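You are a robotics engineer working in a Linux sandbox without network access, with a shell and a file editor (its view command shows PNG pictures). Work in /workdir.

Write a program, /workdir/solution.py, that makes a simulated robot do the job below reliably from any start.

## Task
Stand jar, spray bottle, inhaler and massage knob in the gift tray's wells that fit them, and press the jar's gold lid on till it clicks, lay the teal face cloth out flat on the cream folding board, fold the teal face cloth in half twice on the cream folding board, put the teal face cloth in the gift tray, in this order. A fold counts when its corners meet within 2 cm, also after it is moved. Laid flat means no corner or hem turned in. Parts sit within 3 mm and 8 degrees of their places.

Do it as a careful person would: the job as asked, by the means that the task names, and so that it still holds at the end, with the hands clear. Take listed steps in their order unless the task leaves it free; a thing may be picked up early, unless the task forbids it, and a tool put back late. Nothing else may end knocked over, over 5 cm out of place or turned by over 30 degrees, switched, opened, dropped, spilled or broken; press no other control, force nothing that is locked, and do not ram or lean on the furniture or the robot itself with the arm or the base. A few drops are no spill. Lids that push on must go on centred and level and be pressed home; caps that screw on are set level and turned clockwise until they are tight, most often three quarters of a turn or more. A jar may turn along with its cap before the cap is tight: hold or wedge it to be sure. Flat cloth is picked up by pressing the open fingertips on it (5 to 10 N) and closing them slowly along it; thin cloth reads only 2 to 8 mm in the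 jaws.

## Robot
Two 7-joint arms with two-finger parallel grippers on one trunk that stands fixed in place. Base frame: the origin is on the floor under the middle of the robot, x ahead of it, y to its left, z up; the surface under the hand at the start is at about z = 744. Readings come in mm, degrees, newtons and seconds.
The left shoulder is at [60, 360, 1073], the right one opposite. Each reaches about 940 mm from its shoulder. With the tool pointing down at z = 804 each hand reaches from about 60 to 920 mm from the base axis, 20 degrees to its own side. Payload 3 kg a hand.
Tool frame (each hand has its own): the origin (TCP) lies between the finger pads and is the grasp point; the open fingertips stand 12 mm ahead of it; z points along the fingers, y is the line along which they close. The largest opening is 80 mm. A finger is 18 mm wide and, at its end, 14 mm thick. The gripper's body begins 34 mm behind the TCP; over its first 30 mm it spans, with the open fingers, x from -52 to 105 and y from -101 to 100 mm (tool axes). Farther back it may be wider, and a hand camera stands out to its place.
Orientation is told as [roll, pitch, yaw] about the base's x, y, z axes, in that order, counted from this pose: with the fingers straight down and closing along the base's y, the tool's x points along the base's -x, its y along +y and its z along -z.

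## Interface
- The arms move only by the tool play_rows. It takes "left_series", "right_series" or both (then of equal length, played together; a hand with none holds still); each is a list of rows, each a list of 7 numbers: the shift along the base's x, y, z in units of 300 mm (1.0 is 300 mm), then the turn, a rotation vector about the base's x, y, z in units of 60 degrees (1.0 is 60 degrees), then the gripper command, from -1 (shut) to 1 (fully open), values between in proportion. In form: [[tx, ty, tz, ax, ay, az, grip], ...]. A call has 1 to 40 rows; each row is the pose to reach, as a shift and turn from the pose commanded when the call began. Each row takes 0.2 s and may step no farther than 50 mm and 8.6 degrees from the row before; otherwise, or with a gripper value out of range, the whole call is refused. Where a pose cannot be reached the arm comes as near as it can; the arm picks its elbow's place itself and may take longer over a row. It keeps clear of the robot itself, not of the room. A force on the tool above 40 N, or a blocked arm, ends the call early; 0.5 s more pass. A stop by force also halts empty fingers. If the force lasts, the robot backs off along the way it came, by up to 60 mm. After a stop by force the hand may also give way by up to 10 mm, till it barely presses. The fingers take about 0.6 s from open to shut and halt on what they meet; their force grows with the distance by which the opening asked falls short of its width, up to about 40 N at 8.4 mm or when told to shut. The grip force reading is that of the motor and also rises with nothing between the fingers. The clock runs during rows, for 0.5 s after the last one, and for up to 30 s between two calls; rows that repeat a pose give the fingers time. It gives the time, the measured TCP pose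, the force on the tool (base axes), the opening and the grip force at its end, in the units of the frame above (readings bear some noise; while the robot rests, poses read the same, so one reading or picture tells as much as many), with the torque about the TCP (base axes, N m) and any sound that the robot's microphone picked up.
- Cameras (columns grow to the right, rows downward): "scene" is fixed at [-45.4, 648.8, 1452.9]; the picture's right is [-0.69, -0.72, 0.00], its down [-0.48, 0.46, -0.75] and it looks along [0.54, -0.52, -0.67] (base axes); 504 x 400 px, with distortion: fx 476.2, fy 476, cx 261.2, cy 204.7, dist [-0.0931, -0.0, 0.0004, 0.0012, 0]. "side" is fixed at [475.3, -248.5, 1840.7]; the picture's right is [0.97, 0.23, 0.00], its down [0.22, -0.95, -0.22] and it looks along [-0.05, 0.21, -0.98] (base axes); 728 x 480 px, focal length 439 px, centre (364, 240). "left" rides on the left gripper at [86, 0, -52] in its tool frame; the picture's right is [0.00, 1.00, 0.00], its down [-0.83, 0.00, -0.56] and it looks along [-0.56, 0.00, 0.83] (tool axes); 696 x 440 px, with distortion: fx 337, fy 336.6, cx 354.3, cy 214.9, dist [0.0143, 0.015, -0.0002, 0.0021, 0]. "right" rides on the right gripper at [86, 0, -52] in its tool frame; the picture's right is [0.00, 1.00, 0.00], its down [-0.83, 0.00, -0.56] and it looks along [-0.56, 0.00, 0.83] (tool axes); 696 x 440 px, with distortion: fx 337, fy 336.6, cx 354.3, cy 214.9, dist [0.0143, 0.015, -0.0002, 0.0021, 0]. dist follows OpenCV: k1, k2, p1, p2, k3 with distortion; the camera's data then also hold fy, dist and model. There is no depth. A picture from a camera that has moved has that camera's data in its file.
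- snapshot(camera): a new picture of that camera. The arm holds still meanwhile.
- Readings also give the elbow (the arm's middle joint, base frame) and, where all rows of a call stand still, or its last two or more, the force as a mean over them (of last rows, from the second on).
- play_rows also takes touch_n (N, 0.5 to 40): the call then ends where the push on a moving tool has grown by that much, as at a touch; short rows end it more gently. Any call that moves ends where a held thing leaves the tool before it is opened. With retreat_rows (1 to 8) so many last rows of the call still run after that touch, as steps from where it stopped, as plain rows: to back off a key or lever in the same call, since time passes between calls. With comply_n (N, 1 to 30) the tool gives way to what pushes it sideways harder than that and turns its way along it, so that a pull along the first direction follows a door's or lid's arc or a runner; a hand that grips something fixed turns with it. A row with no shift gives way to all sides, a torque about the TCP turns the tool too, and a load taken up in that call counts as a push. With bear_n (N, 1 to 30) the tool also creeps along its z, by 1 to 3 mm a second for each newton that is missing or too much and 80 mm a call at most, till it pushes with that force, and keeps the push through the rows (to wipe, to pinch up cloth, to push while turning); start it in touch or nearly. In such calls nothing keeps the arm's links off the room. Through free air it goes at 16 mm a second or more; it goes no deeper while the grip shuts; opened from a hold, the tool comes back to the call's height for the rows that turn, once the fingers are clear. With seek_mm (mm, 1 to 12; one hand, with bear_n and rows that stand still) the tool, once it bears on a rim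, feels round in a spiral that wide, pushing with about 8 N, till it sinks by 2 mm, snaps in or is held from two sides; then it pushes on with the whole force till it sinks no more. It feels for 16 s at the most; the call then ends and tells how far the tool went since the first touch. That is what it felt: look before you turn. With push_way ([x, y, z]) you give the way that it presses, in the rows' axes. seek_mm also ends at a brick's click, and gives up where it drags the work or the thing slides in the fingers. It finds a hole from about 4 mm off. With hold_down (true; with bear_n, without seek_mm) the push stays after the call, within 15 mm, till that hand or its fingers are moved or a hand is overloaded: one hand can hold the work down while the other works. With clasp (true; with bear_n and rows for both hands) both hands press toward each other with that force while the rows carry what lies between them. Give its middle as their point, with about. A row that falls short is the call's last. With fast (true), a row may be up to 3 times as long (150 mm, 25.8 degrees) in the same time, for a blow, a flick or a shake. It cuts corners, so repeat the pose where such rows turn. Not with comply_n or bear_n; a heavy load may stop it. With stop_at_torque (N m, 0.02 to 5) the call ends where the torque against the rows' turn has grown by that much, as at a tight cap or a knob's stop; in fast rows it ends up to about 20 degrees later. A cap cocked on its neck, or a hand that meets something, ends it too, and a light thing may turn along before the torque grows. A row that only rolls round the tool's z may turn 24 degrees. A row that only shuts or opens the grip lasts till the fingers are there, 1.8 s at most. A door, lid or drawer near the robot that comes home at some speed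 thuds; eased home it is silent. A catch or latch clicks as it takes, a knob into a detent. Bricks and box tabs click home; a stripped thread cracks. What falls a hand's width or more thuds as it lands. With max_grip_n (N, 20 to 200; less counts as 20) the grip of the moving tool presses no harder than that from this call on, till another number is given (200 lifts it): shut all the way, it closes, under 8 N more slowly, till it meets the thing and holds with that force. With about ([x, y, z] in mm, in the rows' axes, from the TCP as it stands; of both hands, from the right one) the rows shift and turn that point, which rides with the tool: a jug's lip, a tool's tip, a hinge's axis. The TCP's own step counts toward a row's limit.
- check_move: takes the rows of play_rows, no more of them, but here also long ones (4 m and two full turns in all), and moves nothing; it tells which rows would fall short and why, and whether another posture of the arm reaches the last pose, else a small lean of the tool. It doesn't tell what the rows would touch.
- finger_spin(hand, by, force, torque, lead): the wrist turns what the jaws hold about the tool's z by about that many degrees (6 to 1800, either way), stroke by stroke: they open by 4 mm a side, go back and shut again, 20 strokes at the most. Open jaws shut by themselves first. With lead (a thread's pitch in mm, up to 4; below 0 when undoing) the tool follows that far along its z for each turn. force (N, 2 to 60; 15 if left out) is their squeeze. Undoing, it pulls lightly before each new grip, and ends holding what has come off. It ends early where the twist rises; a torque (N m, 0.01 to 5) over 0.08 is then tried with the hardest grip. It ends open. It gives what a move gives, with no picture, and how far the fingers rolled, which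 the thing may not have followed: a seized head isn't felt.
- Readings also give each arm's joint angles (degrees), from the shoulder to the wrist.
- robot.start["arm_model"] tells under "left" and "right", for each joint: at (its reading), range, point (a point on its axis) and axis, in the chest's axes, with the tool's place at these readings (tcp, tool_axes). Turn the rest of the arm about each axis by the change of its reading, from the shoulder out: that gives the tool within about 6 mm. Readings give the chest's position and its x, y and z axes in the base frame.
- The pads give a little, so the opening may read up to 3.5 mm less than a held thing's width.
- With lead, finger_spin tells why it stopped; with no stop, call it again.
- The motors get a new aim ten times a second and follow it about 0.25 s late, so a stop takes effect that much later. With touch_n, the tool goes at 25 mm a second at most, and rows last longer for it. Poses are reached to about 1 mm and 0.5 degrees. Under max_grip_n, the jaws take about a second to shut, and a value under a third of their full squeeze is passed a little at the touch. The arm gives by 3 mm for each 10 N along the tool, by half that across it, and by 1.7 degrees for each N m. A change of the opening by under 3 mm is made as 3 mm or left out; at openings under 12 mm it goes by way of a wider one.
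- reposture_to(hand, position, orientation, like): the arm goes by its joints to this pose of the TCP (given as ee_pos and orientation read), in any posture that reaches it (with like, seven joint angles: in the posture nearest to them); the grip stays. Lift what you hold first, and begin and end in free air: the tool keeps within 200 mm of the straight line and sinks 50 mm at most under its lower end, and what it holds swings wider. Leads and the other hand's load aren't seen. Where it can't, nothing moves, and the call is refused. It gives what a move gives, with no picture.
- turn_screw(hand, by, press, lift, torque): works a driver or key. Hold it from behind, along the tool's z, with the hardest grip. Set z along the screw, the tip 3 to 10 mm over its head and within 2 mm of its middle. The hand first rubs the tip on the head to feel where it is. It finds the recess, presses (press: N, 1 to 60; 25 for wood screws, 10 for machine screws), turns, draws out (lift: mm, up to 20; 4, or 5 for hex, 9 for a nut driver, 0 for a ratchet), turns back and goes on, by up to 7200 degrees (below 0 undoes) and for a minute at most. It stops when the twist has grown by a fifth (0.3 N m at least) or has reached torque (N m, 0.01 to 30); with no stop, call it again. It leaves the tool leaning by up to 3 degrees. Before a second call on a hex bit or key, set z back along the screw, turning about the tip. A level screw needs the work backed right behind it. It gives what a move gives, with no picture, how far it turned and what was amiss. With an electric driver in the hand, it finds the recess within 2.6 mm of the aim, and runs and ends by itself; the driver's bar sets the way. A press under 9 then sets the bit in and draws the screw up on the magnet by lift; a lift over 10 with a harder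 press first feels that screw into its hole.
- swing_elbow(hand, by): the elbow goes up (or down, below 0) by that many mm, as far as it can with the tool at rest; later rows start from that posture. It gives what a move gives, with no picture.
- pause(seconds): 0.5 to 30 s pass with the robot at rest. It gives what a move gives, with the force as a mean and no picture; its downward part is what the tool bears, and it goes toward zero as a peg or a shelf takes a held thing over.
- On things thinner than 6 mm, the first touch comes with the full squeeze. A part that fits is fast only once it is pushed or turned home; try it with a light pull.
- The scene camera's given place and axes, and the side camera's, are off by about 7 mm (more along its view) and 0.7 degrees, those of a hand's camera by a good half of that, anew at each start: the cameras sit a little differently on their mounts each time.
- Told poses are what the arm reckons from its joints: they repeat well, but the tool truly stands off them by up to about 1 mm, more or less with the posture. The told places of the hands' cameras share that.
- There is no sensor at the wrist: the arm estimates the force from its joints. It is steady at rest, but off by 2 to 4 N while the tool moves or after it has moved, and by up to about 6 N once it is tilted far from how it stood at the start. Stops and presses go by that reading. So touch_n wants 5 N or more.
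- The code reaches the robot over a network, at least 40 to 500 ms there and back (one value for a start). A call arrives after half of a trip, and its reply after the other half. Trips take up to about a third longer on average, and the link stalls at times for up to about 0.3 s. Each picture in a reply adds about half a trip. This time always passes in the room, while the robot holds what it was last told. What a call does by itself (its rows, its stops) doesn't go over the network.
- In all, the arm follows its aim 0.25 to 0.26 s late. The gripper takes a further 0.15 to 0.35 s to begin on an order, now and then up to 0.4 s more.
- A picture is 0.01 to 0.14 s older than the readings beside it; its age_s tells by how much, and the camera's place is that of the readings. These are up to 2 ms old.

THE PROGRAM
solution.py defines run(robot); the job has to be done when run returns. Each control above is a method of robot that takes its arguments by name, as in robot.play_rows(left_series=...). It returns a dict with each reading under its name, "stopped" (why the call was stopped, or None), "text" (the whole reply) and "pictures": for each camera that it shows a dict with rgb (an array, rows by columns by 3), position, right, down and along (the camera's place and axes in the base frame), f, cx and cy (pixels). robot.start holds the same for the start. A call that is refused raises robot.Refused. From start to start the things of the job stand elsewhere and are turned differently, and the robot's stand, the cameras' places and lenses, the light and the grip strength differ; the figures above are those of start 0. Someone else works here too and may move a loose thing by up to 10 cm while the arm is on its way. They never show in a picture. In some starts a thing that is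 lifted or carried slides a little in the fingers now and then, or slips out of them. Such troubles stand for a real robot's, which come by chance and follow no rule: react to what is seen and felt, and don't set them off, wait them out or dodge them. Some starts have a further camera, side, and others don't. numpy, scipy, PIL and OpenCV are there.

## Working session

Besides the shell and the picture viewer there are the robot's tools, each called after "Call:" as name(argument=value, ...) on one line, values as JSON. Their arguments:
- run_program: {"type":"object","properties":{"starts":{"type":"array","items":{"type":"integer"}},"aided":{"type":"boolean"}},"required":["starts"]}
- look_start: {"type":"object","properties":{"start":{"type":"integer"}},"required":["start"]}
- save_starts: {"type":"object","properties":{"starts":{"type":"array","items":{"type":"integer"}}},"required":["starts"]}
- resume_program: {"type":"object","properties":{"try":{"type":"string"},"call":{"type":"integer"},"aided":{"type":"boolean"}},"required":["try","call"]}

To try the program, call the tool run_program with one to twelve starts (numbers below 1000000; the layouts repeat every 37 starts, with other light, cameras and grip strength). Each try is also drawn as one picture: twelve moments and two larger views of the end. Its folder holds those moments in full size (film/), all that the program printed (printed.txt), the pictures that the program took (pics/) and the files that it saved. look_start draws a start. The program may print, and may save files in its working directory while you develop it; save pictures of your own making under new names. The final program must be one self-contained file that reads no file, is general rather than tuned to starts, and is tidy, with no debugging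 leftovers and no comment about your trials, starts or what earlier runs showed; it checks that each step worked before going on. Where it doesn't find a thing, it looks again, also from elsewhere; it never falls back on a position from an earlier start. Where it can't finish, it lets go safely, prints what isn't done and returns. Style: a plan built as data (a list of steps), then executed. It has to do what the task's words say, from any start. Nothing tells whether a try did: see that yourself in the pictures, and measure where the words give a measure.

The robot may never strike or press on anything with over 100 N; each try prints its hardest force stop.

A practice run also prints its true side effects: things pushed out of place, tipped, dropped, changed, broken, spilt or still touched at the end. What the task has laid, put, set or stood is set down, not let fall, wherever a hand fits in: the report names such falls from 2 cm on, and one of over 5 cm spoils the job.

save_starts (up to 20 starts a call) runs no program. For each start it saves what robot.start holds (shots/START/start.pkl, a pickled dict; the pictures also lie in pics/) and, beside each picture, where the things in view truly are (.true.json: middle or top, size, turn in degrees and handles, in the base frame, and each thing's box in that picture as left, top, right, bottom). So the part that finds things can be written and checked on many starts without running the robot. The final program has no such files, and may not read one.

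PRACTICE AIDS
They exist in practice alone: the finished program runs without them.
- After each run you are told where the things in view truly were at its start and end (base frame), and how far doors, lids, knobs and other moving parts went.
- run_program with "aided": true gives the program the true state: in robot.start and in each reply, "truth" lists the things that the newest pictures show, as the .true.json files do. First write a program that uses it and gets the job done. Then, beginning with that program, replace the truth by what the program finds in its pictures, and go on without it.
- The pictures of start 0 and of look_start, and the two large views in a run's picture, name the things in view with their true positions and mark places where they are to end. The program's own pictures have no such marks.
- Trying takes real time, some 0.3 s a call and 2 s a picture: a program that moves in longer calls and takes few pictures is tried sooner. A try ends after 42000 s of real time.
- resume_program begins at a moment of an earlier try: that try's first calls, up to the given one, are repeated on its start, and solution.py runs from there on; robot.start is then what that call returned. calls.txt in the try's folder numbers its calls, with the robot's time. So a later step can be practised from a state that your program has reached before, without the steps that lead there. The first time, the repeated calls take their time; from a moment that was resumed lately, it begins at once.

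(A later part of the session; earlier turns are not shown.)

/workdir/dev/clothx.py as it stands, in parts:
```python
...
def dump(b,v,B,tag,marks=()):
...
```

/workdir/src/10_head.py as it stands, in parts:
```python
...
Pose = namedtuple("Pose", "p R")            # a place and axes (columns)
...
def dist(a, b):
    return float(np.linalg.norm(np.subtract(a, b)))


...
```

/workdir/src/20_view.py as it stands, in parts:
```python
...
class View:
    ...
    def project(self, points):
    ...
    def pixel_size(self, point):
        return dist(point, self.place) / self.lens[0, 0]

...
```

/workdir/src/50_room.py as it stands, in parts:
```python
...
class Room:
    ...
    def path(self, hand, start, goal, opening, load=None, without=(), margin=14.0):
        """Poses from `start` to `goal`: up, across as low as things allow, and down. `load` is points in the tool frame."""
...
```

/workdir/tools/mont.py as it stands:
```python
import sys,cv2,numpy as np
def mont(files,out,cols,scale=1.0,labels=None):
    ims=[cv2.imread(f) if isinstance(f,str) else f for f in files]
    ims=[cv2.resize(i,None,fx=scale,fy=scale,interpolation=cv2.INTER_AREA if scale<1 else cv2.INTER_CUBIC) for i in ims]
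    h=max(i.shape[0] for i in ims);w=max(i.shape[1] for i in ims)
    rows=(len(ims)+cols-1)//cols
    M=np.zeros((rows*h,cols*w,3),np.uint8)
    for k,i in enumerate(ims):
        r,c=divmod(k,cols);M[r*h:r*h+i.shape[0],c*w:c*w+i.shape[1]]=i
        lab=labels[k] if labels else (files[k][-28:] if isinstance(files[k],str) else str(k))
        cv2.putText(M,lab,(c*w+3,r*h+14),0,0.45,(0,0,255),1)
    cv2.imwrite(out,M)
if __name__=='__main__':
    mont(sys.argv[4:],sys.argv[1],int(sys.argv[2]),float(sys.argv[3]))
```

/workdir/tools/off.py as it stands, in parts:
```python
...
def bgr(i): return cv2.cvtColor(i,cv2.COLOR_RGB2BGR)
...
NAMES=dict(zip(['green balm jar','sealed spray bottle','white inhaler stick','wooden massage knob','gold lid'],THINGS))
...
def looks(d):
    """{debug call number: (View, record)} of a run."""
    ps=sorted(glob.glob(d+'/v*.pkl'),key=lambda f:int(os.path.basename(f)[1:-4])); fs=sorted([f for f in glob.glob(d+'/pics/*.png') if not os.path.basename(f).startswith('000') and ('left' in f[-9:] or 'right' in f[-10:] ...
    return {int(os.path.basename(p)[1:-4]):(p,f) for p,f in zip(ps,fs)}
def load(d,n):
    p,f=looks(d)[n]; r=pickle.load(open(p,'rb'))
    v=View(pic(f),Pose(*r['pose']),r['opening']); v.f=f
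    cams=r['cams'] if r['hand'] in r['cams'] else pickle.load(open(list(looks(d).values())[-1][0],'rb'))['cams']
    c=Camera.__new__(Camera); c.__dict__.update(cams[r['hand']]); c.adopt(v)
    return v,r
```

View /workdir/scratch/m.png

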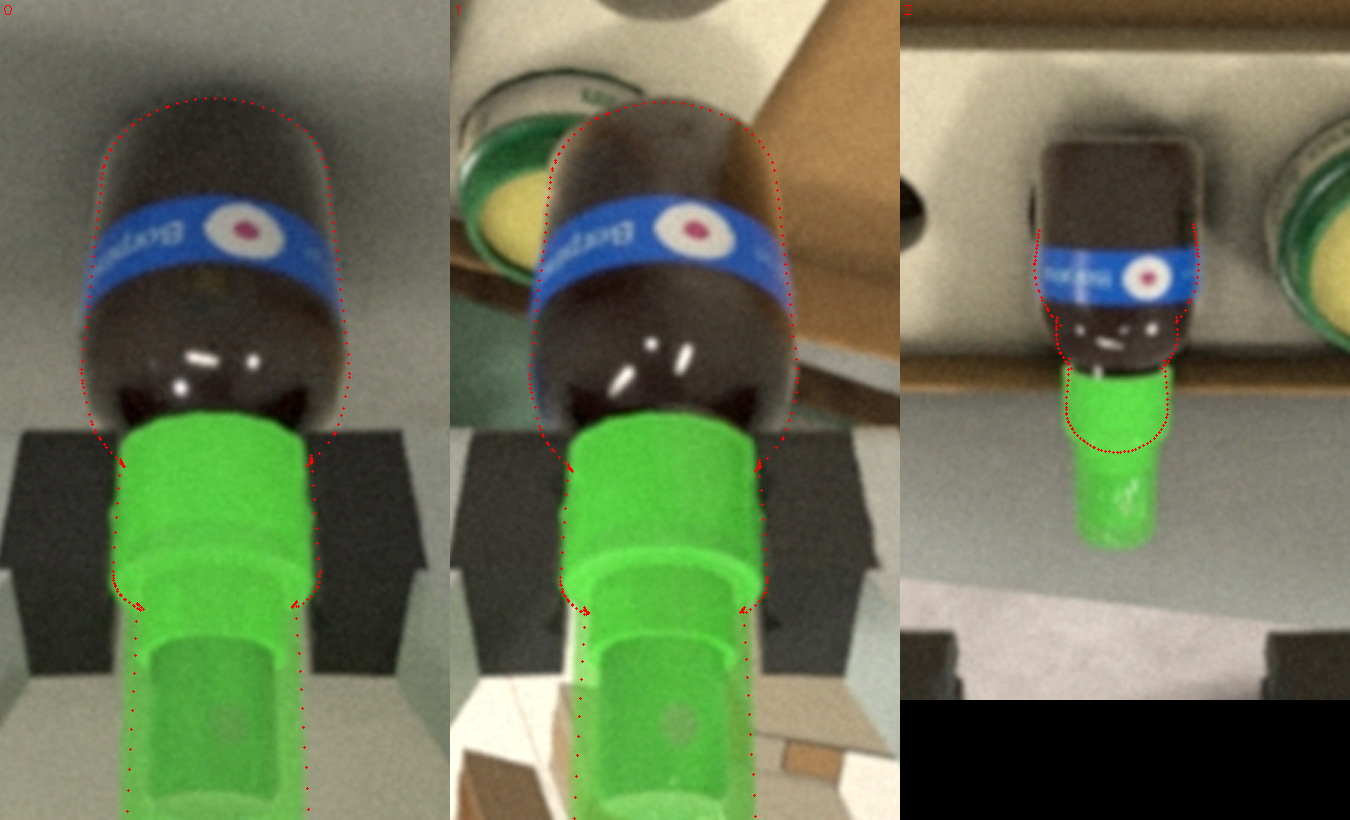

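```bash
cd /workdir; cat > scratch/t31.py <<'E'
import sys; sys.path.insert(0,'tools')
from off import *
pairs=[]
for d in sorted(glob.glob('runs/01[0-3]_*')+glob.glob('runs/009_*')):
    L=looks(d); prev=None
    for n,(p,f) in L.items():
        r=pickle.load(open(p,'rb'))
        if not r.get('truth'): continue
        H=Pose(*r['pose']); got=None
        for t in r['truth']:
            th=NAMES.get(t['name'])
            if th and abs(r['opening']-th.grip_width)<4 and dist(t['centre'],H.p)<45:
                got=(th,(np.array(t['centre'])-H.p)@H.R,t['tilt'])
        if got and prev and prev[1][0] is got[0]:
            dd=got[1]-prev[1][1]; pairs.append((d,prev[0],n,got[0].name,dd,got[2]))
            if np.linalg.norm(dd)>2 or got[2]>2: print(d,prev[0],n,got[0].name,dd,got[2])
        else: prev=(n,got) if got else None
print(len(pairs)); pickle.dump(pairs,open('scratch/pairs.pkl','wb'))
E
python3 scratch/t31.py; grep -n -E "inhand|depth|seek|home|^jar|^lid|TROUBLE|pack|search|find_tray|lose" runs/013_start17/log.txt | cut -c1-160 | head -90
```

```text
runs/010_start28 25 27 jar [ 0.04 -0.99  2.1 ] 0
runs/013_start0 34 40 spray bottle [1.81 0.46 0.18] 12
runs/013_start1 50 54 spray bottle [-0.29 -0.53 -0.03] 12
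runs/013_start1 66 70 spray bottle [-0.33 -0.21  0.67] 12
runs/013_start1 66 72 spray bottle [-0.92 -0.28  0.12] 12
runs/013_start1 114 118 massage knob [-0.62  0.83  0.61] 8
runs/013_start1 114 120 massage knob [-0.62  0.73  0.81] 6
runs/013_start17 21 23 jar [ 0.97 -0.47  3.79] 0
runs/013_start17 21 25 jar [ 1.58 -0.09  3.88] 3
runs/013_start17 106 113 gold lid [-3.14  0.63 -4.63] 19
runs/013_start17 106 115 gold lid [-2.76  1.08 -5.53] 21
runs/013_start17 127 131 gold lid [-1.27 -0.75  1.91] 32
runs/013_start17 143 147 gold lid [-0.75 -0.35 -0.14] 32
runs/013_start17 159 163 gold lid [ 0.07 -0.61 -0.07] 9
runs/013_start17 159 165 gold lid [-0.69 -0.03 -0.44] 32
runs/013_start17 159 167 gold lid [ 0.13  0.45 -0.2 ] 9
runs/013_start17 177 181 gold lid [-0.73 -0.5  -0.36] 32
runs/013_start17 177 183 gold lid [-0.17  0.46  6.13] 1
runs/013_start17 177 185 gold lid [-0.28  0.14  5.69] 7
runs/013_start17 195 199 gold lid [-0.83  0.05 -0.01] 32
runs/013_start17 195 201 gold lid [-0.98  1.27  5.26] 4
runs/013_start17 195 203 gold lid [-1.41  0.45  5.24] 5
runs/013_start17 213 217 gold lid [-1.23 -0.85 -0.15] 32
runs/013_start17 213 219 gold lid [-0.64 -0.25  2.25] 0
runs/013_start17 229 235 gold lid [-0.3  -0.36  0.28] 32
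runs/013_start17 247 251 gold lid [-1.32 -0.83 -0.03] 32
runs/013_start17 263 267 gold lid [-0.82 -1.44  0.02] 32
runs/013_start17 279 283 gold lid [-1.49 -0.6   0.31] 32
runs/013_start34 45 47 jar [ 1.11 -0.5   3.43] 1
runs/013_start34 45 49 jar [1.67 0.73 4.01] 3
111
20:> pack jar
35:inhand jar [ 7.7 -0.2 43.3] [ 5.7 -0.9 52.5] 2.5 0.46 0.98
38:inhand jar [ 5.7 -0.9 52.5] [ 6.  -0.5 52.7] 0.9 0.92 0.93
44:depth [ 0.3 -0.2 11. ]
45:#28 [56.4 +35s] 3 {'bear_n': 10, 'push_way': [0, 0, -1], 'seek_mm': 4} L [779.3, -4.4, 795.4] [-1.2, -12.2, -30.3] w37.2 g24.2 F[0.3, 0.5, 0.0] stopped in ro
46:seek [ 7.5 -6.2 -1. ]
51:home jar [-0.   0.2  0. ] 0.92
54:< pack True
55:> pack spray bottle
70:inhand spray bottle [27.5 -0.3 48.4] [27.5 -0.1 48.7] 0.0 0.7 0.92
76:depth [ 0.1 -0.3 -0.4]
81:home spray bottle [-0.2 -0.3  0. ] 0.99
84:< pack True
85:> pack inhaler
100:inhand inhaler [-0.4 -0.2 51.1] [-0.7  0.  51.4] 0.5 0.87 0.88
123:inhand inhaler [22.6  0.  48.8] [19.8  0.6 54.3] -0.9 0.89 0.93
129:depth [ 0.2 -0.8 -0.4]
134:home inhaler [-0.8 -1.3  0. ] 0.99
137:< pack True
138:> pack massage knob
155:inhand massage knob [27.7 -0.2 43.9] [27.9  0.  43.4] -0.4 0.98 0.98
161:depth [ 0.1 -1.   0.2]
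166:home massage knob [ 0.8 -1.6  0. ] 0.99
169:< pack True
170:> pack gold lid
185:inhand gold lid [ 8.5 -0.4 18.6] [ 3.7 -0.4 24.1] -11.0 0.06 0.34
189:> lose_load
192:> search_thing gold lid
193:> search function [-129.9 -119.6] gold lid
197:< search True
198:< search_thing None
199:< lose_load None
216:inhand gold lid [ 3.2 -0.5 20.2] [ 4.4 -0.9 18.1] -1.3 0.78 0.97
218:jar [4.5 2.4 0. ] 0.8051948051948052
222:lid [ 1.7 -0.6 10.9]
228:inhand gold lid [ 3.2 -0.5 20.2] [-1.7 -0.2 20.5] 1.6 0.35 0.73
231:inhand gold lid [-1.7 -0.2 20.5] [-3.2  0.5 22.7] 0.2 0.68 0.76
254:inhand gold lid [ 4.  -0.5 20.7] [ 4.9 -0.6 20.2] -1.6 0.96 0.97
256:jar [0.2 0.6 0. ] 0.0
257:> find_tray_again gold lid
262:< find_tray_again False
268:inhand gold lid [ 4.  -0.5 20.7] [-0.5 -0.6 24.2] -8.6 0.97 0.96
289:inhand gold lid [ 3.8 -0.2 19.8] [ 5.3  0.  17.5] -1.3 0.59 0.92
291:jar [0.2 0.6 0. ] 0.0
292:> find_tray_again gold lid
297:< find_tray_again False
303:inhand gold lid [ 3.8 -0.2 19.8] [ 5.3 -0.2 17.4] -1.7 0.57 0.95
324:inhand gold lid [ 2.6 -0.4 20.4] [-2.5 -0.5 23.1] -8.9 0.54 0.92
327:inhand gold lid [-2.5 -0.5 23.1] [-1.  -0.6 21.7] 1.7 0.84 0.92
329:jar [ 1.  -0.4  0. ] 0.0
330:> find_tray_again gold lid
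335:< find_tray_again False
341:inhand gold lid [-2.5 -0.5 23.1] [-1.  -0.5 21.9] 1.9 0.82 0.91
362:inhand gold lid [ 3.3 -0.5 20.6] [ 4.6 -0.5 18.4] -1.6 0.57 0.95
364:jar [ 0.8 -0.4  0. ] 0.0
365:> find_tray_again gold lid
370:< find_tray_again False
376:inhand gold lid [ 3.3 -0.5 20.6] [ 0.5 -0.6 27.3] -7.6 0.28 0.99
379:inhand gold lid [ 0.5 -0.6 27.3] [ 1.8 -0.3 26. ] 2.6 0.97 1.0
400:inhand gold lid [ 3.8 -0.3 20.1] [ 5.  -0.5 17.8] -1.5 0.59 0.94
402:jar [1.7 0.8 0. ] 0.0
403:> find_tray_again gold lid
408:< find_tray_again False
414:inhand gold lid [ 3.8 -0.3 20.1] [ 1.2 -0.1 24.9] -8.8 0.31 0.99
417:inhand gold lid [ 1.2 -0.1 24.9] [ 0.1 -0.  25.8] -0.3 0.96 0.97
438:inhand gold lid [ 4.  -0.4 20.4] [ 5.2 -0.3 18.5] -1.5 0.77 0.97
440:jar [ 1.1 -0.5  0. ] 0.0
441:> find_tray_again gold lid
446:< find_tray_again False
452:inhand gold lid [ 4.  -0.4 20.4] [ 3.4 -0.6 21.7] -2.4 0.94 0.99
473:inhand gold lid [ 3.5 -0.3 20.3] [ 4.2  0.1 17.1] -1.5 0.62 0.94
476:inhand gold lid [ 4.2  0.1 17.1] [ 3.3 -0.2 19.2] -1.4 0.92 0.95
478:jar [0.9 0.4 0. ] 0.0
479:> find_tray_again gold lid
484:< find_tray_again False
490:inhand gold lid [ 4.2  0.1 17.1] [ 3.3 -0.1 19. ] -1.4 0.94 0.97
511:inhand gold lid [ 3.1 -0.3 20.4] [ 4.4 -0.6 18.2] -1.5 0.58 0.94
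513:jar [0.9 0.3 0. ] 0.0
514:> find_tray_again gold lid
519:< find_tray_again False
525:inhand gold lid [ 3.1 -0.3 20.4] [ 4.4 -0.5 18. ] -1.5 0.58 0.92
546:inhand gold lid [ 3.2 -0.4 20.7] [ 4.7 -0.2 18.2] -1.6 0.59 0.94
548:jar [1.4 0.9 0. ] 0.0
549:> find_tray_again gold lid
554:< find_tray_again False
560:inhand gold lid [ 3.2 -0.4 20.7] [ 4.4 -0.5 18.1] -1.7 0.59 0.94
581:inhand gold lid [ 3.3 -0.6 20.4] [ 4.7 -0.4 18.1] -1.4 0.58 0.94
583:jar [ 2.  -0.5  0. ] 0.0
584:> find_tray_again gold lid
589:< find_tray_again False
```

```bash
cd /workdir; sed -n 20,400p runs/013_start28/log.txt | sed 's/(\[[^)]*)//' | cut -c1-200 | head -130
```

```text
> search function (0, 330) spray bottle
#16 [30.9 +5s] 5  L [681.6, 356.1, 960.0] [-0.1, 22.1, -0.2] w80.2 g0.0 F[-0.5, 0.6, 0.1] 
#17 look left 
#18 [32.8 +4s] 4  L [592.4, 375.2, 959.3] [-0.2, 21.9, 0.3] w80.2 g0.2 F[-1.6, 0.0, 0.5] 
#19 look left 
#20 [35.1 +5s] 6  L [732.9, 374.9, 971.3] [0.2, 12.3, -0.1] w80.2 g0.0 F[-0.2, 2.0, -2.0] 
#21 look left 
< search True
< search_thing None
< survey True
> pack jar
> next_transfer jar
< next_transfer (jar, None, G(17,left,32,-30))
> take jar G(17,left,32,-30)
#22 [39.0 +6s] 10  L [757.2, 291.8, 822.6] [0.1, -32.4, -29.9] w52.8 g0.0 F[-0.5, 3.1, 0.6] 
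#23 look left 
#24 [40.6 +3s] 2  L [756.6, 290.4, 798.3] [-0.1, -31.7, -30.4] w52.8 g0.0 F[-1.1, 0.7, 0.9] 
#25 [41.9 +2s] 1 {'touch_n': 9} L [757.0, 290.4, 785.6] [0.0, -31.8, -29.8] w52.8 g0.1 F[-0.8, 2.1, -1.4] 
#26 [43.7 +5s] 1  L [756.9, 290.1, 785.4] [0.1, -32.3, -29.9] w37.2 g21.8 F[-2.0, 0.0, -3.0] 
#27 look left 
< take True
> put_in_well
> carry [ 681.3 -216.6  744. ] 70 ()
#28 [46.3 +7s] 20  L [735.6, 147.1, 811.3] [0.3, -32.1, -41.1] w0.0 g0.0 F[-0.3, 1.6, -2.1] stopped in row 8 (left hand): the held thing left the tool; the commanded pose is now the measured one
> lose_load
#29 [47.6 +3s] 1  L [735.5, 146.9, 811.3] [0.2, -32.1, -41.1] w49.0 g0.0 F[0.4, 0.6, -1.0] 
#30 [48.7 +3s] 2  L [735.3, 147.5, 848.4] [0.2, -32.1, -41.1] w49.0 g0.1 F[-0.7, 0.5, -2.0] 
> search_thing jar
> search function [114.3 121.1] jar
#31 [49.7 +2s] 1  L [735.3, 147.5, 868.9] [0.2, -32.1, -41.1] w49.0 g0.1 F[1.1, 3.1, -1.8] 
#32 [52.8 +6s] 12  L [700.9, 146.2, 971.0] [-0.1, 12.0, -0.1] w80.2 g0.0 F[1.0, 0.9, -0.3] 
#33 look left 
< search True
< search_thing None
< lose_load None
< carry None
< put_in_well False
> next_transfer jar
< next_transfer (jar, None, G(16,left,32,-10))
> take jar G(16,left,32,-10)
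#34 [56.1 +6s] 9  L [747.2, 218.1, 823.0] [0.0, -32.1, -10.0] w52.8 g0.0 F[-0.9, -0.2, -1.6] 
#35 look left 
#36 [57.7 +3s] 2  L [748.6, 215.8, 798.3] [0.0, -32.0, -9.9] w52.8 g0.1 F[0.8, 1.6, -1.6] 
#37 [58.9 +2s] 1 {'touch_n': 9} L [747.6, 215.3, 785.4] [0.0, -32.0, -9.9] w52.8 g0.1 F[-0.4, 2.3, -1.6] 
#38 [60.8 +6s] 1  L [748.0, 215.2, 785.6] [0.0, -32.0, -9.9] w41.4 g21.6 F[0.1, 1.6, -0.9] 
#39 look left 
< take True
> put_in_well
> carry [ 681.3 -216.6  744. ] 70 ()
#40 [66.0 +14s] 20  L [681.0, -213.1, 859.7] [0.0, -31.8, -69.9] w41.4 g22.0 F[-0.8, 1.4, -2.1] 
#41 look left 
inhand jar [21.1 -0.6 40.6] [21.3 -1.7 38.5] -2.9 0.73 0.82
< carry View
> note_tray View jar
< note_tray True
#42 [67.8 +5s] 3  L [680.7, -211.8, 810.6] [-0.1, -32.2, -69.9] w41.4 g21.9 F[0.7, 1.6, -2.2] 
#43 [69.2 +4s] 2 {'touch_n': 6} L [680.8, -212.6, 803.9] [-0.1, -32.1, -69.9] w41.4 g21.9 F[0.8, 1.0, -0.7] stopped in row 2 (left hand): the force on the tool changed by as much as was asked; the com
depth [ 0.4 -0.7 14.3]
#44 [75.2 +18s] 3 {'bear_n': 10, 'push_way': [0, 0, -1], 'seek_mm': 4} L [681.7, -215.7, 798.6] [1.5, -31.7, -71.5] w41.0 g21.4 F[-1.5, 1.4, -0.9] stopped in row 3 (left hand): it sank and bears again
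seek [ 2.2 -3.1  9. ]
#45 [76.3 +3s] 1  L [681.7, -215.6, 798.5] [1.5, -31.7, -71.5] w49.0 g0.0 F[-1.4, 1.9, -1.2] 
#46 [77.4 +2s] 2  L [682.4, -215.3, 835.5] [1.5, -31.6, -71.5] w49.0 g0.1 F[-0.8, 2.0, -1.6] 
> accept left jar
#47 look left 
home jar [1.1 4.7 0. ] 0.76
#48 [78.7 +2s] 1  L [681.5, -216.0, 855.3] [1.5, -31.6, -71.5] w49.0 g0.1 F[0.5, 1.3, -0.9] 
#49 [81.7 +5s] 11  L [638.5, -198.2, 945.0] [0.0, -8.2, -21.4] w80.2 g0.0 F[-0.7, 0.2, -0.3] 
#50 look left 
> note_tray View
< note_tray True
home jar [ 4.9 -0.6  0. ] 0.94
> search_thing jar
> search function [  58.9 -238. ] jar
#51 [87.6 +10s] 22  L [329.6, 558.9, 1099.3] [-0.1, 0.1, -0.3] w80.2 g0.1 F[0.3, 1.1, -1.0] 
#52 [91.1 +6s] 14  R [688.1, -213.1, 959.9] [0.1, 22.0, 0.1] w80.2 g0.1 F[0.1, -0.1, -1.2] 
#53 look right 
< search True
< search_thing None
< accept False
< put_in_well False
> next_transfer jar
< next_transfer (jar, None, G(0,right,0,10))
> take jar G(0,right,0,10)
#54 [94.2 +5s] 9  R [685.1, -216.6, 840.3] [-0.2, 0.2, 10.1] w52.8 g0.0 F[-1.1, -0.4, -0.2] 
#55 look right 
> search_thing jar
> search function [  58.5 -239.9] jar
#56 [96.3 +3s] 4  R [684.5, -216.5, 923.7] [-0.2, 0.1, 10.1] w52.8 g0.0 F[-0.4, -0.8, -0.2] 
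#57 [98.5 +4s] 7  R [688.1, -214.0, 959.4] [-0.1, 21.8, -0.2] w80.2 g0.1 F[0.1, -0.3, -0.8] 
#58 look right 
< search True
< search_thing None
< take False
> next_transfer jar
< next_transfer (jar, None, G(1,right,0,40))
> take jar G(1,right,0,40)
#59 [101.9 +6s] 10  R [684.8, -217.1, 840.0] [0.2, 0.1, 40.1] w52.8 g0.2 F[-0.2, -1.0, 0.4] 
#60 look right 
> search_thing jar
> search function [  62.5 -242.1] jar
#61 [103.6 +3s] 2  R [685.3, -216.9, 863.7] [0.2, 0.1, 40.0] w52.8 g0.1 F[0.0, 0.0, -1.3] 
#62 [106.3 +7s] 10  R [691.9, -217.3, 959.9] [0.0, 21.9, -0.2] w80.2 g0.0 F[0.5, -0.5, -2.4] 
#63 look right 
< search True
< search_thing None
< take False
> next_transfer jar
< next_transfer (jar, None, G(2,right,0,-20))
> take jar G(2,right,0,-20)
#64 [109.6 +9s] 9  R [685.3, -217.6, 839.8] [-0.2, 0.2, -19.6] w52.8 g0.0 F[-0.8, -0.7, 0.5] 
#65 look right 
> search_thing jar
> search function [  63.2 -242.5] jar
#66 [111.4 +4s] 3  R [685.6, -217.2, 912.2] [-0.2, 0.2, -19.5] w52.8 g0.0 F[0.3, 0.0, -1.2] 
#67 [113.6 +5s] 7  R [692.5, -217.2, 959.5] [-0.1, 21.9, -0.3] w80.2 g0.1 F[-0.7, 0.6, -0.2] 
#68 look right 
< search True
< search_thing None
< take False
> next_transfer jar
< next_transfer (jar, None, G(3,right,0,70))
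> take jar G(3,right,0,70)
#69 [117.8 +7s] 14  R [684.6, -217.0, 840.7] [0.1, -0.2, 70.0] w52.8 g0.1 F[0.8, -0.1, -0.3] 
#70 look right 
#71 [119.5 +3s] 2  R [685.3, -216.2, 814.4] [-0.2, 0.1, 70.0] w52.8 g0.0 F[0.3, -0.6, -0.1] 
#72 [120.7 +2s] 1 {'touch_n': 9} R [684.6, -217.0, 803.0] [0.4, 0.1, 70.0] w52.8 g0.0 F[-0.6, -0.1, 0.2] 
#73 [122.0 +3s] 1  R [685.2, -216.2, 807.0] [0.2, 0.0, 70.0] w0.0 g16.7 F[-1.4, -1.2, 7.6] 
#74 [123.9 +5s] 1  R [685.1, -216.2, 807.0] [0.3, 0.1, 70.0] w53.6 g0.0 F[-0.7, -1.9, 0.3] 
#75 [125.0 +2s] 2  R [684.2, -216.5, 839.7] [0.3, 0.1, 70.0] w53.6 g0.0 F[-0.4, -0.2, -1.2] 
< take False
```

```bash
cd /workdir; sed -n '28,52p;184,235p' runs/013_start17/log.txt | sed 's/(\[[^)]*)//' | cut -c1-220; python3 - <<'E'
import sys; sys.path.insert(0,'/workdir/tools')
from off import *
d='/workdir/runs/013_start17'; L=looks(d)
for n in L:
    if n>135: break
    r=pickle.load(open(L[n][0],'rb')); T={t['name']:t for t in r['truth'] or []}
    print(n,[(k[-4:],T[k]['centre'],T[k]['yaw'] if 'tray' in k else T[k]['tilt']) for k in ('brown gift tray','green balm jar','gold lid') if k in T], r['tray'] and (r['tray'][0].round(1),round(r['tray'][1],1)))
E
```

```text
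#20 [34.7 +4s] 1  L [698.1, 663.5, 784.0] [-0.1, -10.1, 30.1] w37.2 g23.2 F[0.8, 0.7, -0.3] 
#21 look left 
< take True
> put_in_well
> carry [776.2   0.8 744. ] 70 ()
#22 [40.6 +16s] 25  L [776.1, 0.9, 857.9] [0.0, -10.1, -20.2] w37.2 g24.5 F[0.4, -0.2, -1.0] 
#23 look left 
inhand jar [ 7.7 -0.2 43.3] [ 5.7 -0.9 52.5] 2.5 0.46 0.98
#24 [42.0 +4s] 3  L [771.3, 4.9, 867.1] [0.0, -12.6, -30.0] w37.2 g23.6 F[1.3, 0.4, -1.5] 
#25 look left 
inhand jar [ 5.7 -0.9 52.5] [ 6.  -0.5 52.7] 0.9 0.92 0.93
< carry View
> note_tray View jar
< note_tray True
#26 [43.5 +4s] 3  L [771.6, 0.5, 816.8] [0.0, -12.6, -30.0] w37.2 g23.9 F[0.4, 0.2, -0.7] 
#27 [45.0 +6s] 2 {'touch_n': 6} L [771.3, 0.8, 807.4] [0.0, -12.5, -30.0] w37.2 g23.7 F[0.8, 0.3, -0.8] stopped in row 2 (left hand): the force on the tool changed by as much as was asked; the commanded pose now lies on 
depth [ 0.3 -0.2 11. ]
#28 [56.4 +35s] 3 {'bear_n': 10, 'push_way': [0, 0, -1], 'seek_mm': 4} L [779.3, -4.4, 795.4] [-1.2, -12.2, -30.3] w37.2 g24.2 F[0.3, 0.5, 0.0] stopped in row 3 (left hand): it sank and bears again, or is held from two s
seek [ 7.5 -6.2 -1. ]
#29 [57.4 +4s] 1  L [779.2, -4.4, 795.3] [-1.2, -12.2, -30.3] w49.3 g0.1 F[1.0, 0.6, -0.9] 
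#30 [58.4 +2s] 2  L [779.3, -5.1, 832.6] [-1.2, -12.2, -30.3] w49.3 g0.1 F[1.2, 0.5, -1.7] 
> accept left jar
#31 look left 
home jar [-0.   0.2  0. ] 0.92
< accept True
#94 look left 
inhand gold lid [ 8.5 -0.4 18.6] [ 3.7 -0.4 24.1] -11.0 0.06 0.34
< carry None
> carry [491.8 155.1 744. ] 25
#95 [171.2 +6s] 9  L [492.1, 155.7, 789.3] [0.4, -25.0, -70.4] w0.0 g18.5 F[0.8, 0.7, -1.5] 
> lose_load
#96 [172.6 +2s] 1  L [492.1, 155.3, 789.4] [0.3, -25.1, -70.4] w56.3 g0.1 F[0.6, 0.8, -1.3] 
#97 [173.8 +3s] 3  L [492.0, 155.5, 828.1] [0.3, -25.0, -70.4] w56.3 g0.1 F[1.0, 0.6, -2.3] 
> search_thing gold lid
> search function [-129.9 -119.6] gold lid
#98 [174.8 +2s] 1  L [491.9, 155.4, 844.1] [0.3, -25.0, -70.4] w56.3 g0.0 F[0.5, -0.3, -2.2] 
#99 [178.4 +7s] 15  L [552.6, 155.9, 959.3] [0.0, 21.8, 0.4] w80.1 g0.0 F[-0.2, 1.0, 1.9] 
#100 look left 
< search True
< search_thing None
< lose_load None
< carry None
< set_down None
> next_transfer gold lid
< next_transfer (gold lid, None, G(32,left,10,-10))
> take gold lid G(32,left,10,-10)
#101 [181.6 +6s] 8  L [702.4, 272.0, 804.2] [0.0, -9.6, -10.0] w60.1 g0.1 F[1.0, 0.1, 0.7] 
#102 look left 
#103 [182.8 +3s] 2  L [699.4, 276.8, 777.6] [0.1, -10.1, -10.1] w60.1 g0.1 F[0.8, 0.2, -1.1] 
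#104 [184.0 +3s] 1 {'touch_n': 9} L [699.1, 278.4, 764.3] [0.1, -10.1, -10.1] w60.1 g0.0 F[-0.7, 0.2, -0.5] 
#105 [185.7 +4s] 1  L [699.2, 278.4, 764.5] [0.1, -10.1, -10.1] w43.3 g24.4 F[-0.7, 0.2, -0.4] 
#106 look left 
< take True
> put_lid_on
> carry [769.   -1.2 774. ] 60 (jar)
#107 [189.1 +11s] 12  L [768.5, -0.9, 854.6] [-0.1, -10.1, 40.1] w43.3 g24.1 F[-0.1, 2.0, 0.2] 
#108 look left 
inhand gold lid [ 3.2 -0.5 20.2] [ 4.4 -0.9 18.1] -1.3 0.78 0.97
< carry View
jar [4.5 2.4 0. ] 0.8051948051948052
#109 [190.6 +4s] 3  L [772.6, 1.0, 808.0] [-0.2, -10.2, 40.0] w43.3 g24.3 F[0.2, 0.3, 0.9] 
#110 [191.8 +5s] 1 {'touch_n': 6} L [773.4, 0.6, 806.2] [-0.2, -10.2, 40.0] w43.6 g23.8 F[0.7, 1.1, 0.8] stopped in row 1 (left hand): the force on the tool changed by as much as was asked; the commanded pose now lies on
#111 [193.6 +10s] 6 {'bear_n': 12, 'push_way': [0, 0, -1]} L [774.4, 0.9, 805.4] [-0.5, -10.3, 40.1] w43.6 g23.9 F[0.5, 1.3, 11.4] 
lid [ 1.7 -0.6 10.9]
< put_lid_on False
> set_down None
> carry [491.8 155.1 744. ] 25
#112 [197.1 +21s] 14  L [490.1, 156.2, 782.4] [0.3, -9.9, -29.8] w44.0 g21.2 F[0.2, 0.6, 0.2] 
#113 look left 
inhand gold lid [ 3.2 -0.5 20.2] [-1.7 -0.2 20.5] 1.6 0.35 0.73
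#114 [198.3 +4s] 2  L [487.2, 157.7, 788.5] [0.0, -11.6, -30.2] w44.0 g22.2 F[0.5, 0.2, -0.4] 
#115 look left 
inhand gold lid [-1.7 -0.2 20.5] [-3.2  0.5 22.7] 0.2 0.68 0.76
< carry View
#116 [199.4 +4s] 1  L [486.9, 158.7, 768.6] [0.3, -12.0, -30.2] w44.0 g21.7 F[0.4, 0.1, -0.4] 
#117 [200.7 +6s] 1 {'touch_n': 6} L [487.7, 157.8, 763.9] [0.1, -11.9, -30.3] w43.8 g20.7 F[1.2, 0.5, 0.1] stopped in row 1 (left hand): the force on the tool changed by as much as was asked; the commanded pose now lies 
#118 [201.7 +4s] 1  L [487.0, 158.2, 763.6] [0.1, -11.9, -30.3] w55.7 g0.1 F[1.3, 0.1, 0.3] 
2 [('tray', [669.0, -57.0, 755.0], -98.0), (' jar', [698.0, 664.0, 759.0], 0), (' lid', [802.0, 700.0, 748.0], 0)] None
3 [('tray', [669.0, -57.0, 755.0], -98.0), (' jar', [698.0, 664.0, 759.0], 0), (' lid', [802.0, 700.0, 748.0], 0)] None
6 [('tray', [669.0, -57.0, 755.0], -98.0), (' jar', [698.0, 664.0, 759.0], 0), (' lid', [802.0, 700.0, 748.0], 0)] None
8 [('tray', [669.0, -57.0, 755.0], -98.0), (' jar', [698.0, 664.0, 759.0], 0), (' lid', [802.0, 700.0, 748.0], 0)] None
11 [('tray', [669.0, -57.0, 755.0], -98.0), (' jar', [698.0, 664.0, 759.0], 0), (' lid', [802.0, 700.0, 748.0], 0)] None
13 [('tray', [669.0, -57.0, 755.0], -98.0), (' jar', [698.0, 664.0, 759.0], 0), (' lid', [802.0, 700.0, 748.0], 0)] None
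15 [('tray', [669.0, -57.0, 755.0], -98.0), (' jar', [698.0, 664.0, 759.0], 0), (' lid', [802.0, 700.0, 748.0], 0)] (array([668.9, -54. ]), np.float64(-98.3))
17 [('tray', [669.0, -57.0, 755.0], -98.0), (' jar', [698.0, 664.0, 759.0], 0), (' lid', [802.0, 700.0, 748.0], 0)] (array([668.9, -54. ]), np.float64(-98.3))
21 [('tray', [669.0, -57.0, 755.0], -98.0), (' jar', [698.0, 664.0, 759.0], 0), (' lid', [802.0, 700.0, 748.0], 0)] (array([668.9, -54. ]), np.float64(-98.3))
23 [('tray', [669.0, -57.0, 755.0], -98.0), (' jar', [776.0, 1.0, 829.0], 0), (' lid', [802.0, 700.0, 748.0], 0)] (array([668.9, -54. ]), np.float64(-98.3))
25 [('tray', [669.0, -57.0, 755.0], -98.0), (' jar', [772.0, 5.0, 838.0], 3), (' lid', [802.0, 700.0, 748.0], 0)] (array([668.9, -54. ]), np.float64(-98.3))
31 [('tray', [664.0, -55.0, 755.0], -98.0), (' jar', [773.0, -1.0, 770.0], 29), (' lid', [802.0, 700.0, 748.0], 0)] (array([668.3, -57.6]), np.float64(-98.3))
33 [('tray', [664.0, -55.0, 755.0], -98.0), (' jar', [773.0, -1.0, 770.0], 29), (' lid', [802.0, 700.0, 748.0], 0)] (array([668.3, -57.6]), np.float64(-98.3))
37 [('tray', [664.0, -55.0, 755.0], -98.0), (' jar', [773.0, -1.0, 770.0], 29), (' lid', [802.0, 700.0, 748.0], 0)] (array([668.3, -57.6]), np.float64(-98.3))
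39 [('tray', [664.0, -55.0, 755.0], -98.0), (' jar', [773.0, -1.0, 770.0], 29), (' lid', [802.0, 700.0, 748.0], 0)] (array([668.3, -57.6]), np.float64(-98.3))
44 [('tray', [664.0, -55.0, 755.0], -98.0), (' jar', [773.0, -1.0, 770.0], 28), (' lid', [802.0, 700.0, 748.0], 0)] (array([663.7, -56.2]), np.float64(-97.8))
46 [('tray', [664.0, -55.0, 755.0], -98.0), (' jar', [773.0, -1.0, 770.0], 28), (' lid', [802.0, 700.0, 748.0], 0)] (array([663.7, -56.2]), np.float64(-97.8))
50 [('tray', [664.0, -55.0, 755.0], -98.0), (' jar', [773.0, -1.0, 770.0], 28), (' lid', [802.0, 700.0, 748.0], 0)] (array([663.7, -56.2]), np.float64(-97.8))
52 [('tray', [664.0, -55.0, 755.0], -98.0), (' jar', [773.0, -1.0, 770.0], 28), (' lid', [802.0, 700.0, 748.0], 0)] (array([663.7, -56.2]), np.float64(-97.8))
60 [('tray', [664.0, -55.0, 755.0], -98.0), (' jar', [773.0, -1.0, 770.0], 28), (' lid', [802.0, 700.0, 748.0], 0)] (array([663.7, -56.2]), np.float64(-97.8))
64 [('tray', [664.0, -55.0, 755.0], -98.0), (' jar', [773.0, -1.0, 770.0], 28), (' lid', [802.0, 700.0, 748.0], 0)] (array([663.7, -56.2]), np.float64(-97.8))
66 [('tray', [664.0, -55.0, 755.0], -98.0), (' jar', [773.0, -1.0, 770.0], 28), (' lid', [802.0, 700.0, 748.0], 0)] (array([663.7, -56.2]), np.float64(-97.8))
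71 [('tray', [664.0, -56.0, 755.0], -98.0), (' jar', [772.0, 0.0, 770.0], 25), (' lid', [802.0, 700.0, 748.0], 0)] (array([665. , -56.1]), np.float64(-97.7))
75 [('tray', [664.0, -56.0, 755.0], -98.0), (' jar', [772.0, 0.0, 770.0], 25), (' lid', [802.0, 700.0, 748.0], 0)] (array([665. , -56.1]), np.float64(-97.7))
79 [('tray', [664.0, -56.0, 755.0], -98.0), (' jar', [772.0, 0.0, 770.0], 25), (' lid', [802.0, 700.0, 748.0], 0)] (array([665. , -56.1]), np.float64(-97.7))
81 [('tray', [664.0, -56.0, 755.0], -98.0), (' jar', [772.0, 0.0, 770.0], 25), (' lid', [802.0, 700.0, 748.0], 0)] (array([665. , -56.1]), np.float64(-97.7))
86 [('tray', [664.0, -56.0, 755.0], -98.0), (' jar', [772.0, 0.0, 770.0], 25), (' lid', [802.0, 700.0, 748.0], 0)] (array([662.3, -57.2]), np.float64(-97.7))
88 [('tray', [664.0, -56.0, 755.0], -98.0), (' jar', [772.0, 0.0, 770.0], 25), (' lid', [802.0, 700.0, 748.0], 0)] (array([662.3, -57.2]), np.float64(-97.7))
92 [('tray', [664.0, -56.0, 755.0], -98.0), (' jar', [772.0, 0.0, 770.0], 25), (' lid', [802.0, 699.0, 748.0], 0)] (array([662.3, -57.2]), np.float64(-97.7))
94 [('tray', [664.0, -56.0, 755.0], -98.0), (' jar', [772.0, 0.0, 770.0], 25), (' lid', [700.0, 279.0, 752.0], 0)] (array([662.3, -57.2]), np.float64(-97.7))
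100 [('tray', [664.0, -56.0, 755.0], -98.0), (' jar', [772.0, 0.0, 770.0], 25), (' lid', [700.0, 279.0, 752.0], 0)] (array([662.3, -57.2]), np.float64(-97.7))
102 [('tray', [664.0, -56.0, 755.0], -98.0), (' jar', [772.0, 0.0, 770.0], 25), (' lid', [700.0, 279.0, 752.0], 0)] (array([662.3, -57.2]), np.float64(-97.7))
106 [('tray', [664.0, -56.0, 755.0], -98.0), (' jar', [772.0, 0.0, 770.0], 25), (' lid', [700.0, 278.0, 752.0], 0)] (array([662.3, -57.2]), np.float64(-97.7))
108 [('tray', [664.0, -56.0, 755.0], -98.0), (' jar', [772.0, 0.0, 770.0], 25), (' lid', [769.0, -1.0, 843.0], 0)] (array([662.3, -57.2]), np.float64(-97.7))
113 [('tray', [554.0, -13.0, 755.0], -90.0), (' jar', [571.0, 45.0, 766.0], 90), (' lid', [493.0, 155.0, 775.0], 19)] (array([662.3, -57.2]), np.float64(-97.7))
115 [('tray', [554.0, -13.0, 755.0], -90.0), (' jar', [571.0, 45.0, 766.0], 90), (' lid', [490.0, 157.0, 782.0], 21)] (array([662.3, -57.2]), np.float64(-97.7))
123 [('tray', [554.0, -13.0, 755.0], -90.0), (' jar', [571.0, 45.0, 766.0], 90), (' lid', [489.0, 151.0, 752.0], 0)] (array([662.3, -57.2]), np.float64(-97.7))
127 [('tray', [554.0, -13.0, 755.0], -90.0), (' jar', [571.0, 45.0, 766.0], 90), (' lid', [490.0, 150.0, 752.0], 0)] (array([662.3, -57.2]), np.float64(-97.7))
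129 [('tray', [554.0, -13.0, 755.0], -90.0), (' jar', [571.0, 45.0, 766.0], 90), (' lid', [767.0, -1.0, 840.0], 1)] (array([662.3, -57.2]), np.float64(-97.7))
131 [('tray', [554.0, -13.0, 755.0], -90.0), (' jar', [571.0, 45.0, 766.0], 90), (' lid', [662.0, -58.0, 978.0], 32)] (array([662.3, -57.2]), np.float64(-97.7))
133 [('tray', [554.0, -13.0, 755.0], -90.0), (' jar', [571.0, 45.0, 766.0], 90), (' lid', [490.0, 154.0, 775.0], 0)] (array([662.3, -57.2]), np.float64(-97.7))
```

```bash
cd /workdir; python3 - <<'E'
import sys; sys.path.insert(0,'/workdir/tools')
from off import *
ims=[];labs=[]
for d,ns in (('013_start28',(27,33,35,39,47,50)),('013_start17',(21,23,31))):
    d='/workdir/runs/'+d
    for n in ns:
        v,r=load(d,n); T={t['name']:t for t in r['truth']}; t=T['green balm jar']; print(n,t['centre'],t['tilt'])
        u=v.project(np.array(t['centre'],float)).astype(int); h=int(55/v.pixel_size(t['centre']))
        im=cv2.copyMakeBorder(bgr(v.rgb),300,300,300,300,0)[u[1]+300-h:u[1]+300+h,u[0]+300-h:u[0]+300+h]
        ims.append(cv2.resize(im,(300,300),interpolation=cv2.INTER_CUBIC)); labs.append(f"{n} tilt {t['tilt']}")
mont(ims,'scratch/m.png',5,0.9,labs)
E
```

```text
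27 [756.0, 290.0, 759.0] 0
33 [745.0, 215.0, 762.0] 10
35 [745.0, 215.0, 762.0] 10
39 [745.0, 215.0, 762.0] 10
47 [684.0, -214.0, 771.0] 35
50 [684.0, -214.0, 771.0] 35
21 [698.0, 664.0, 759.0] 0
23 [776.0, 1.0, 829.0] 0
31 [773.0, -1.0, 770.0] 29
```

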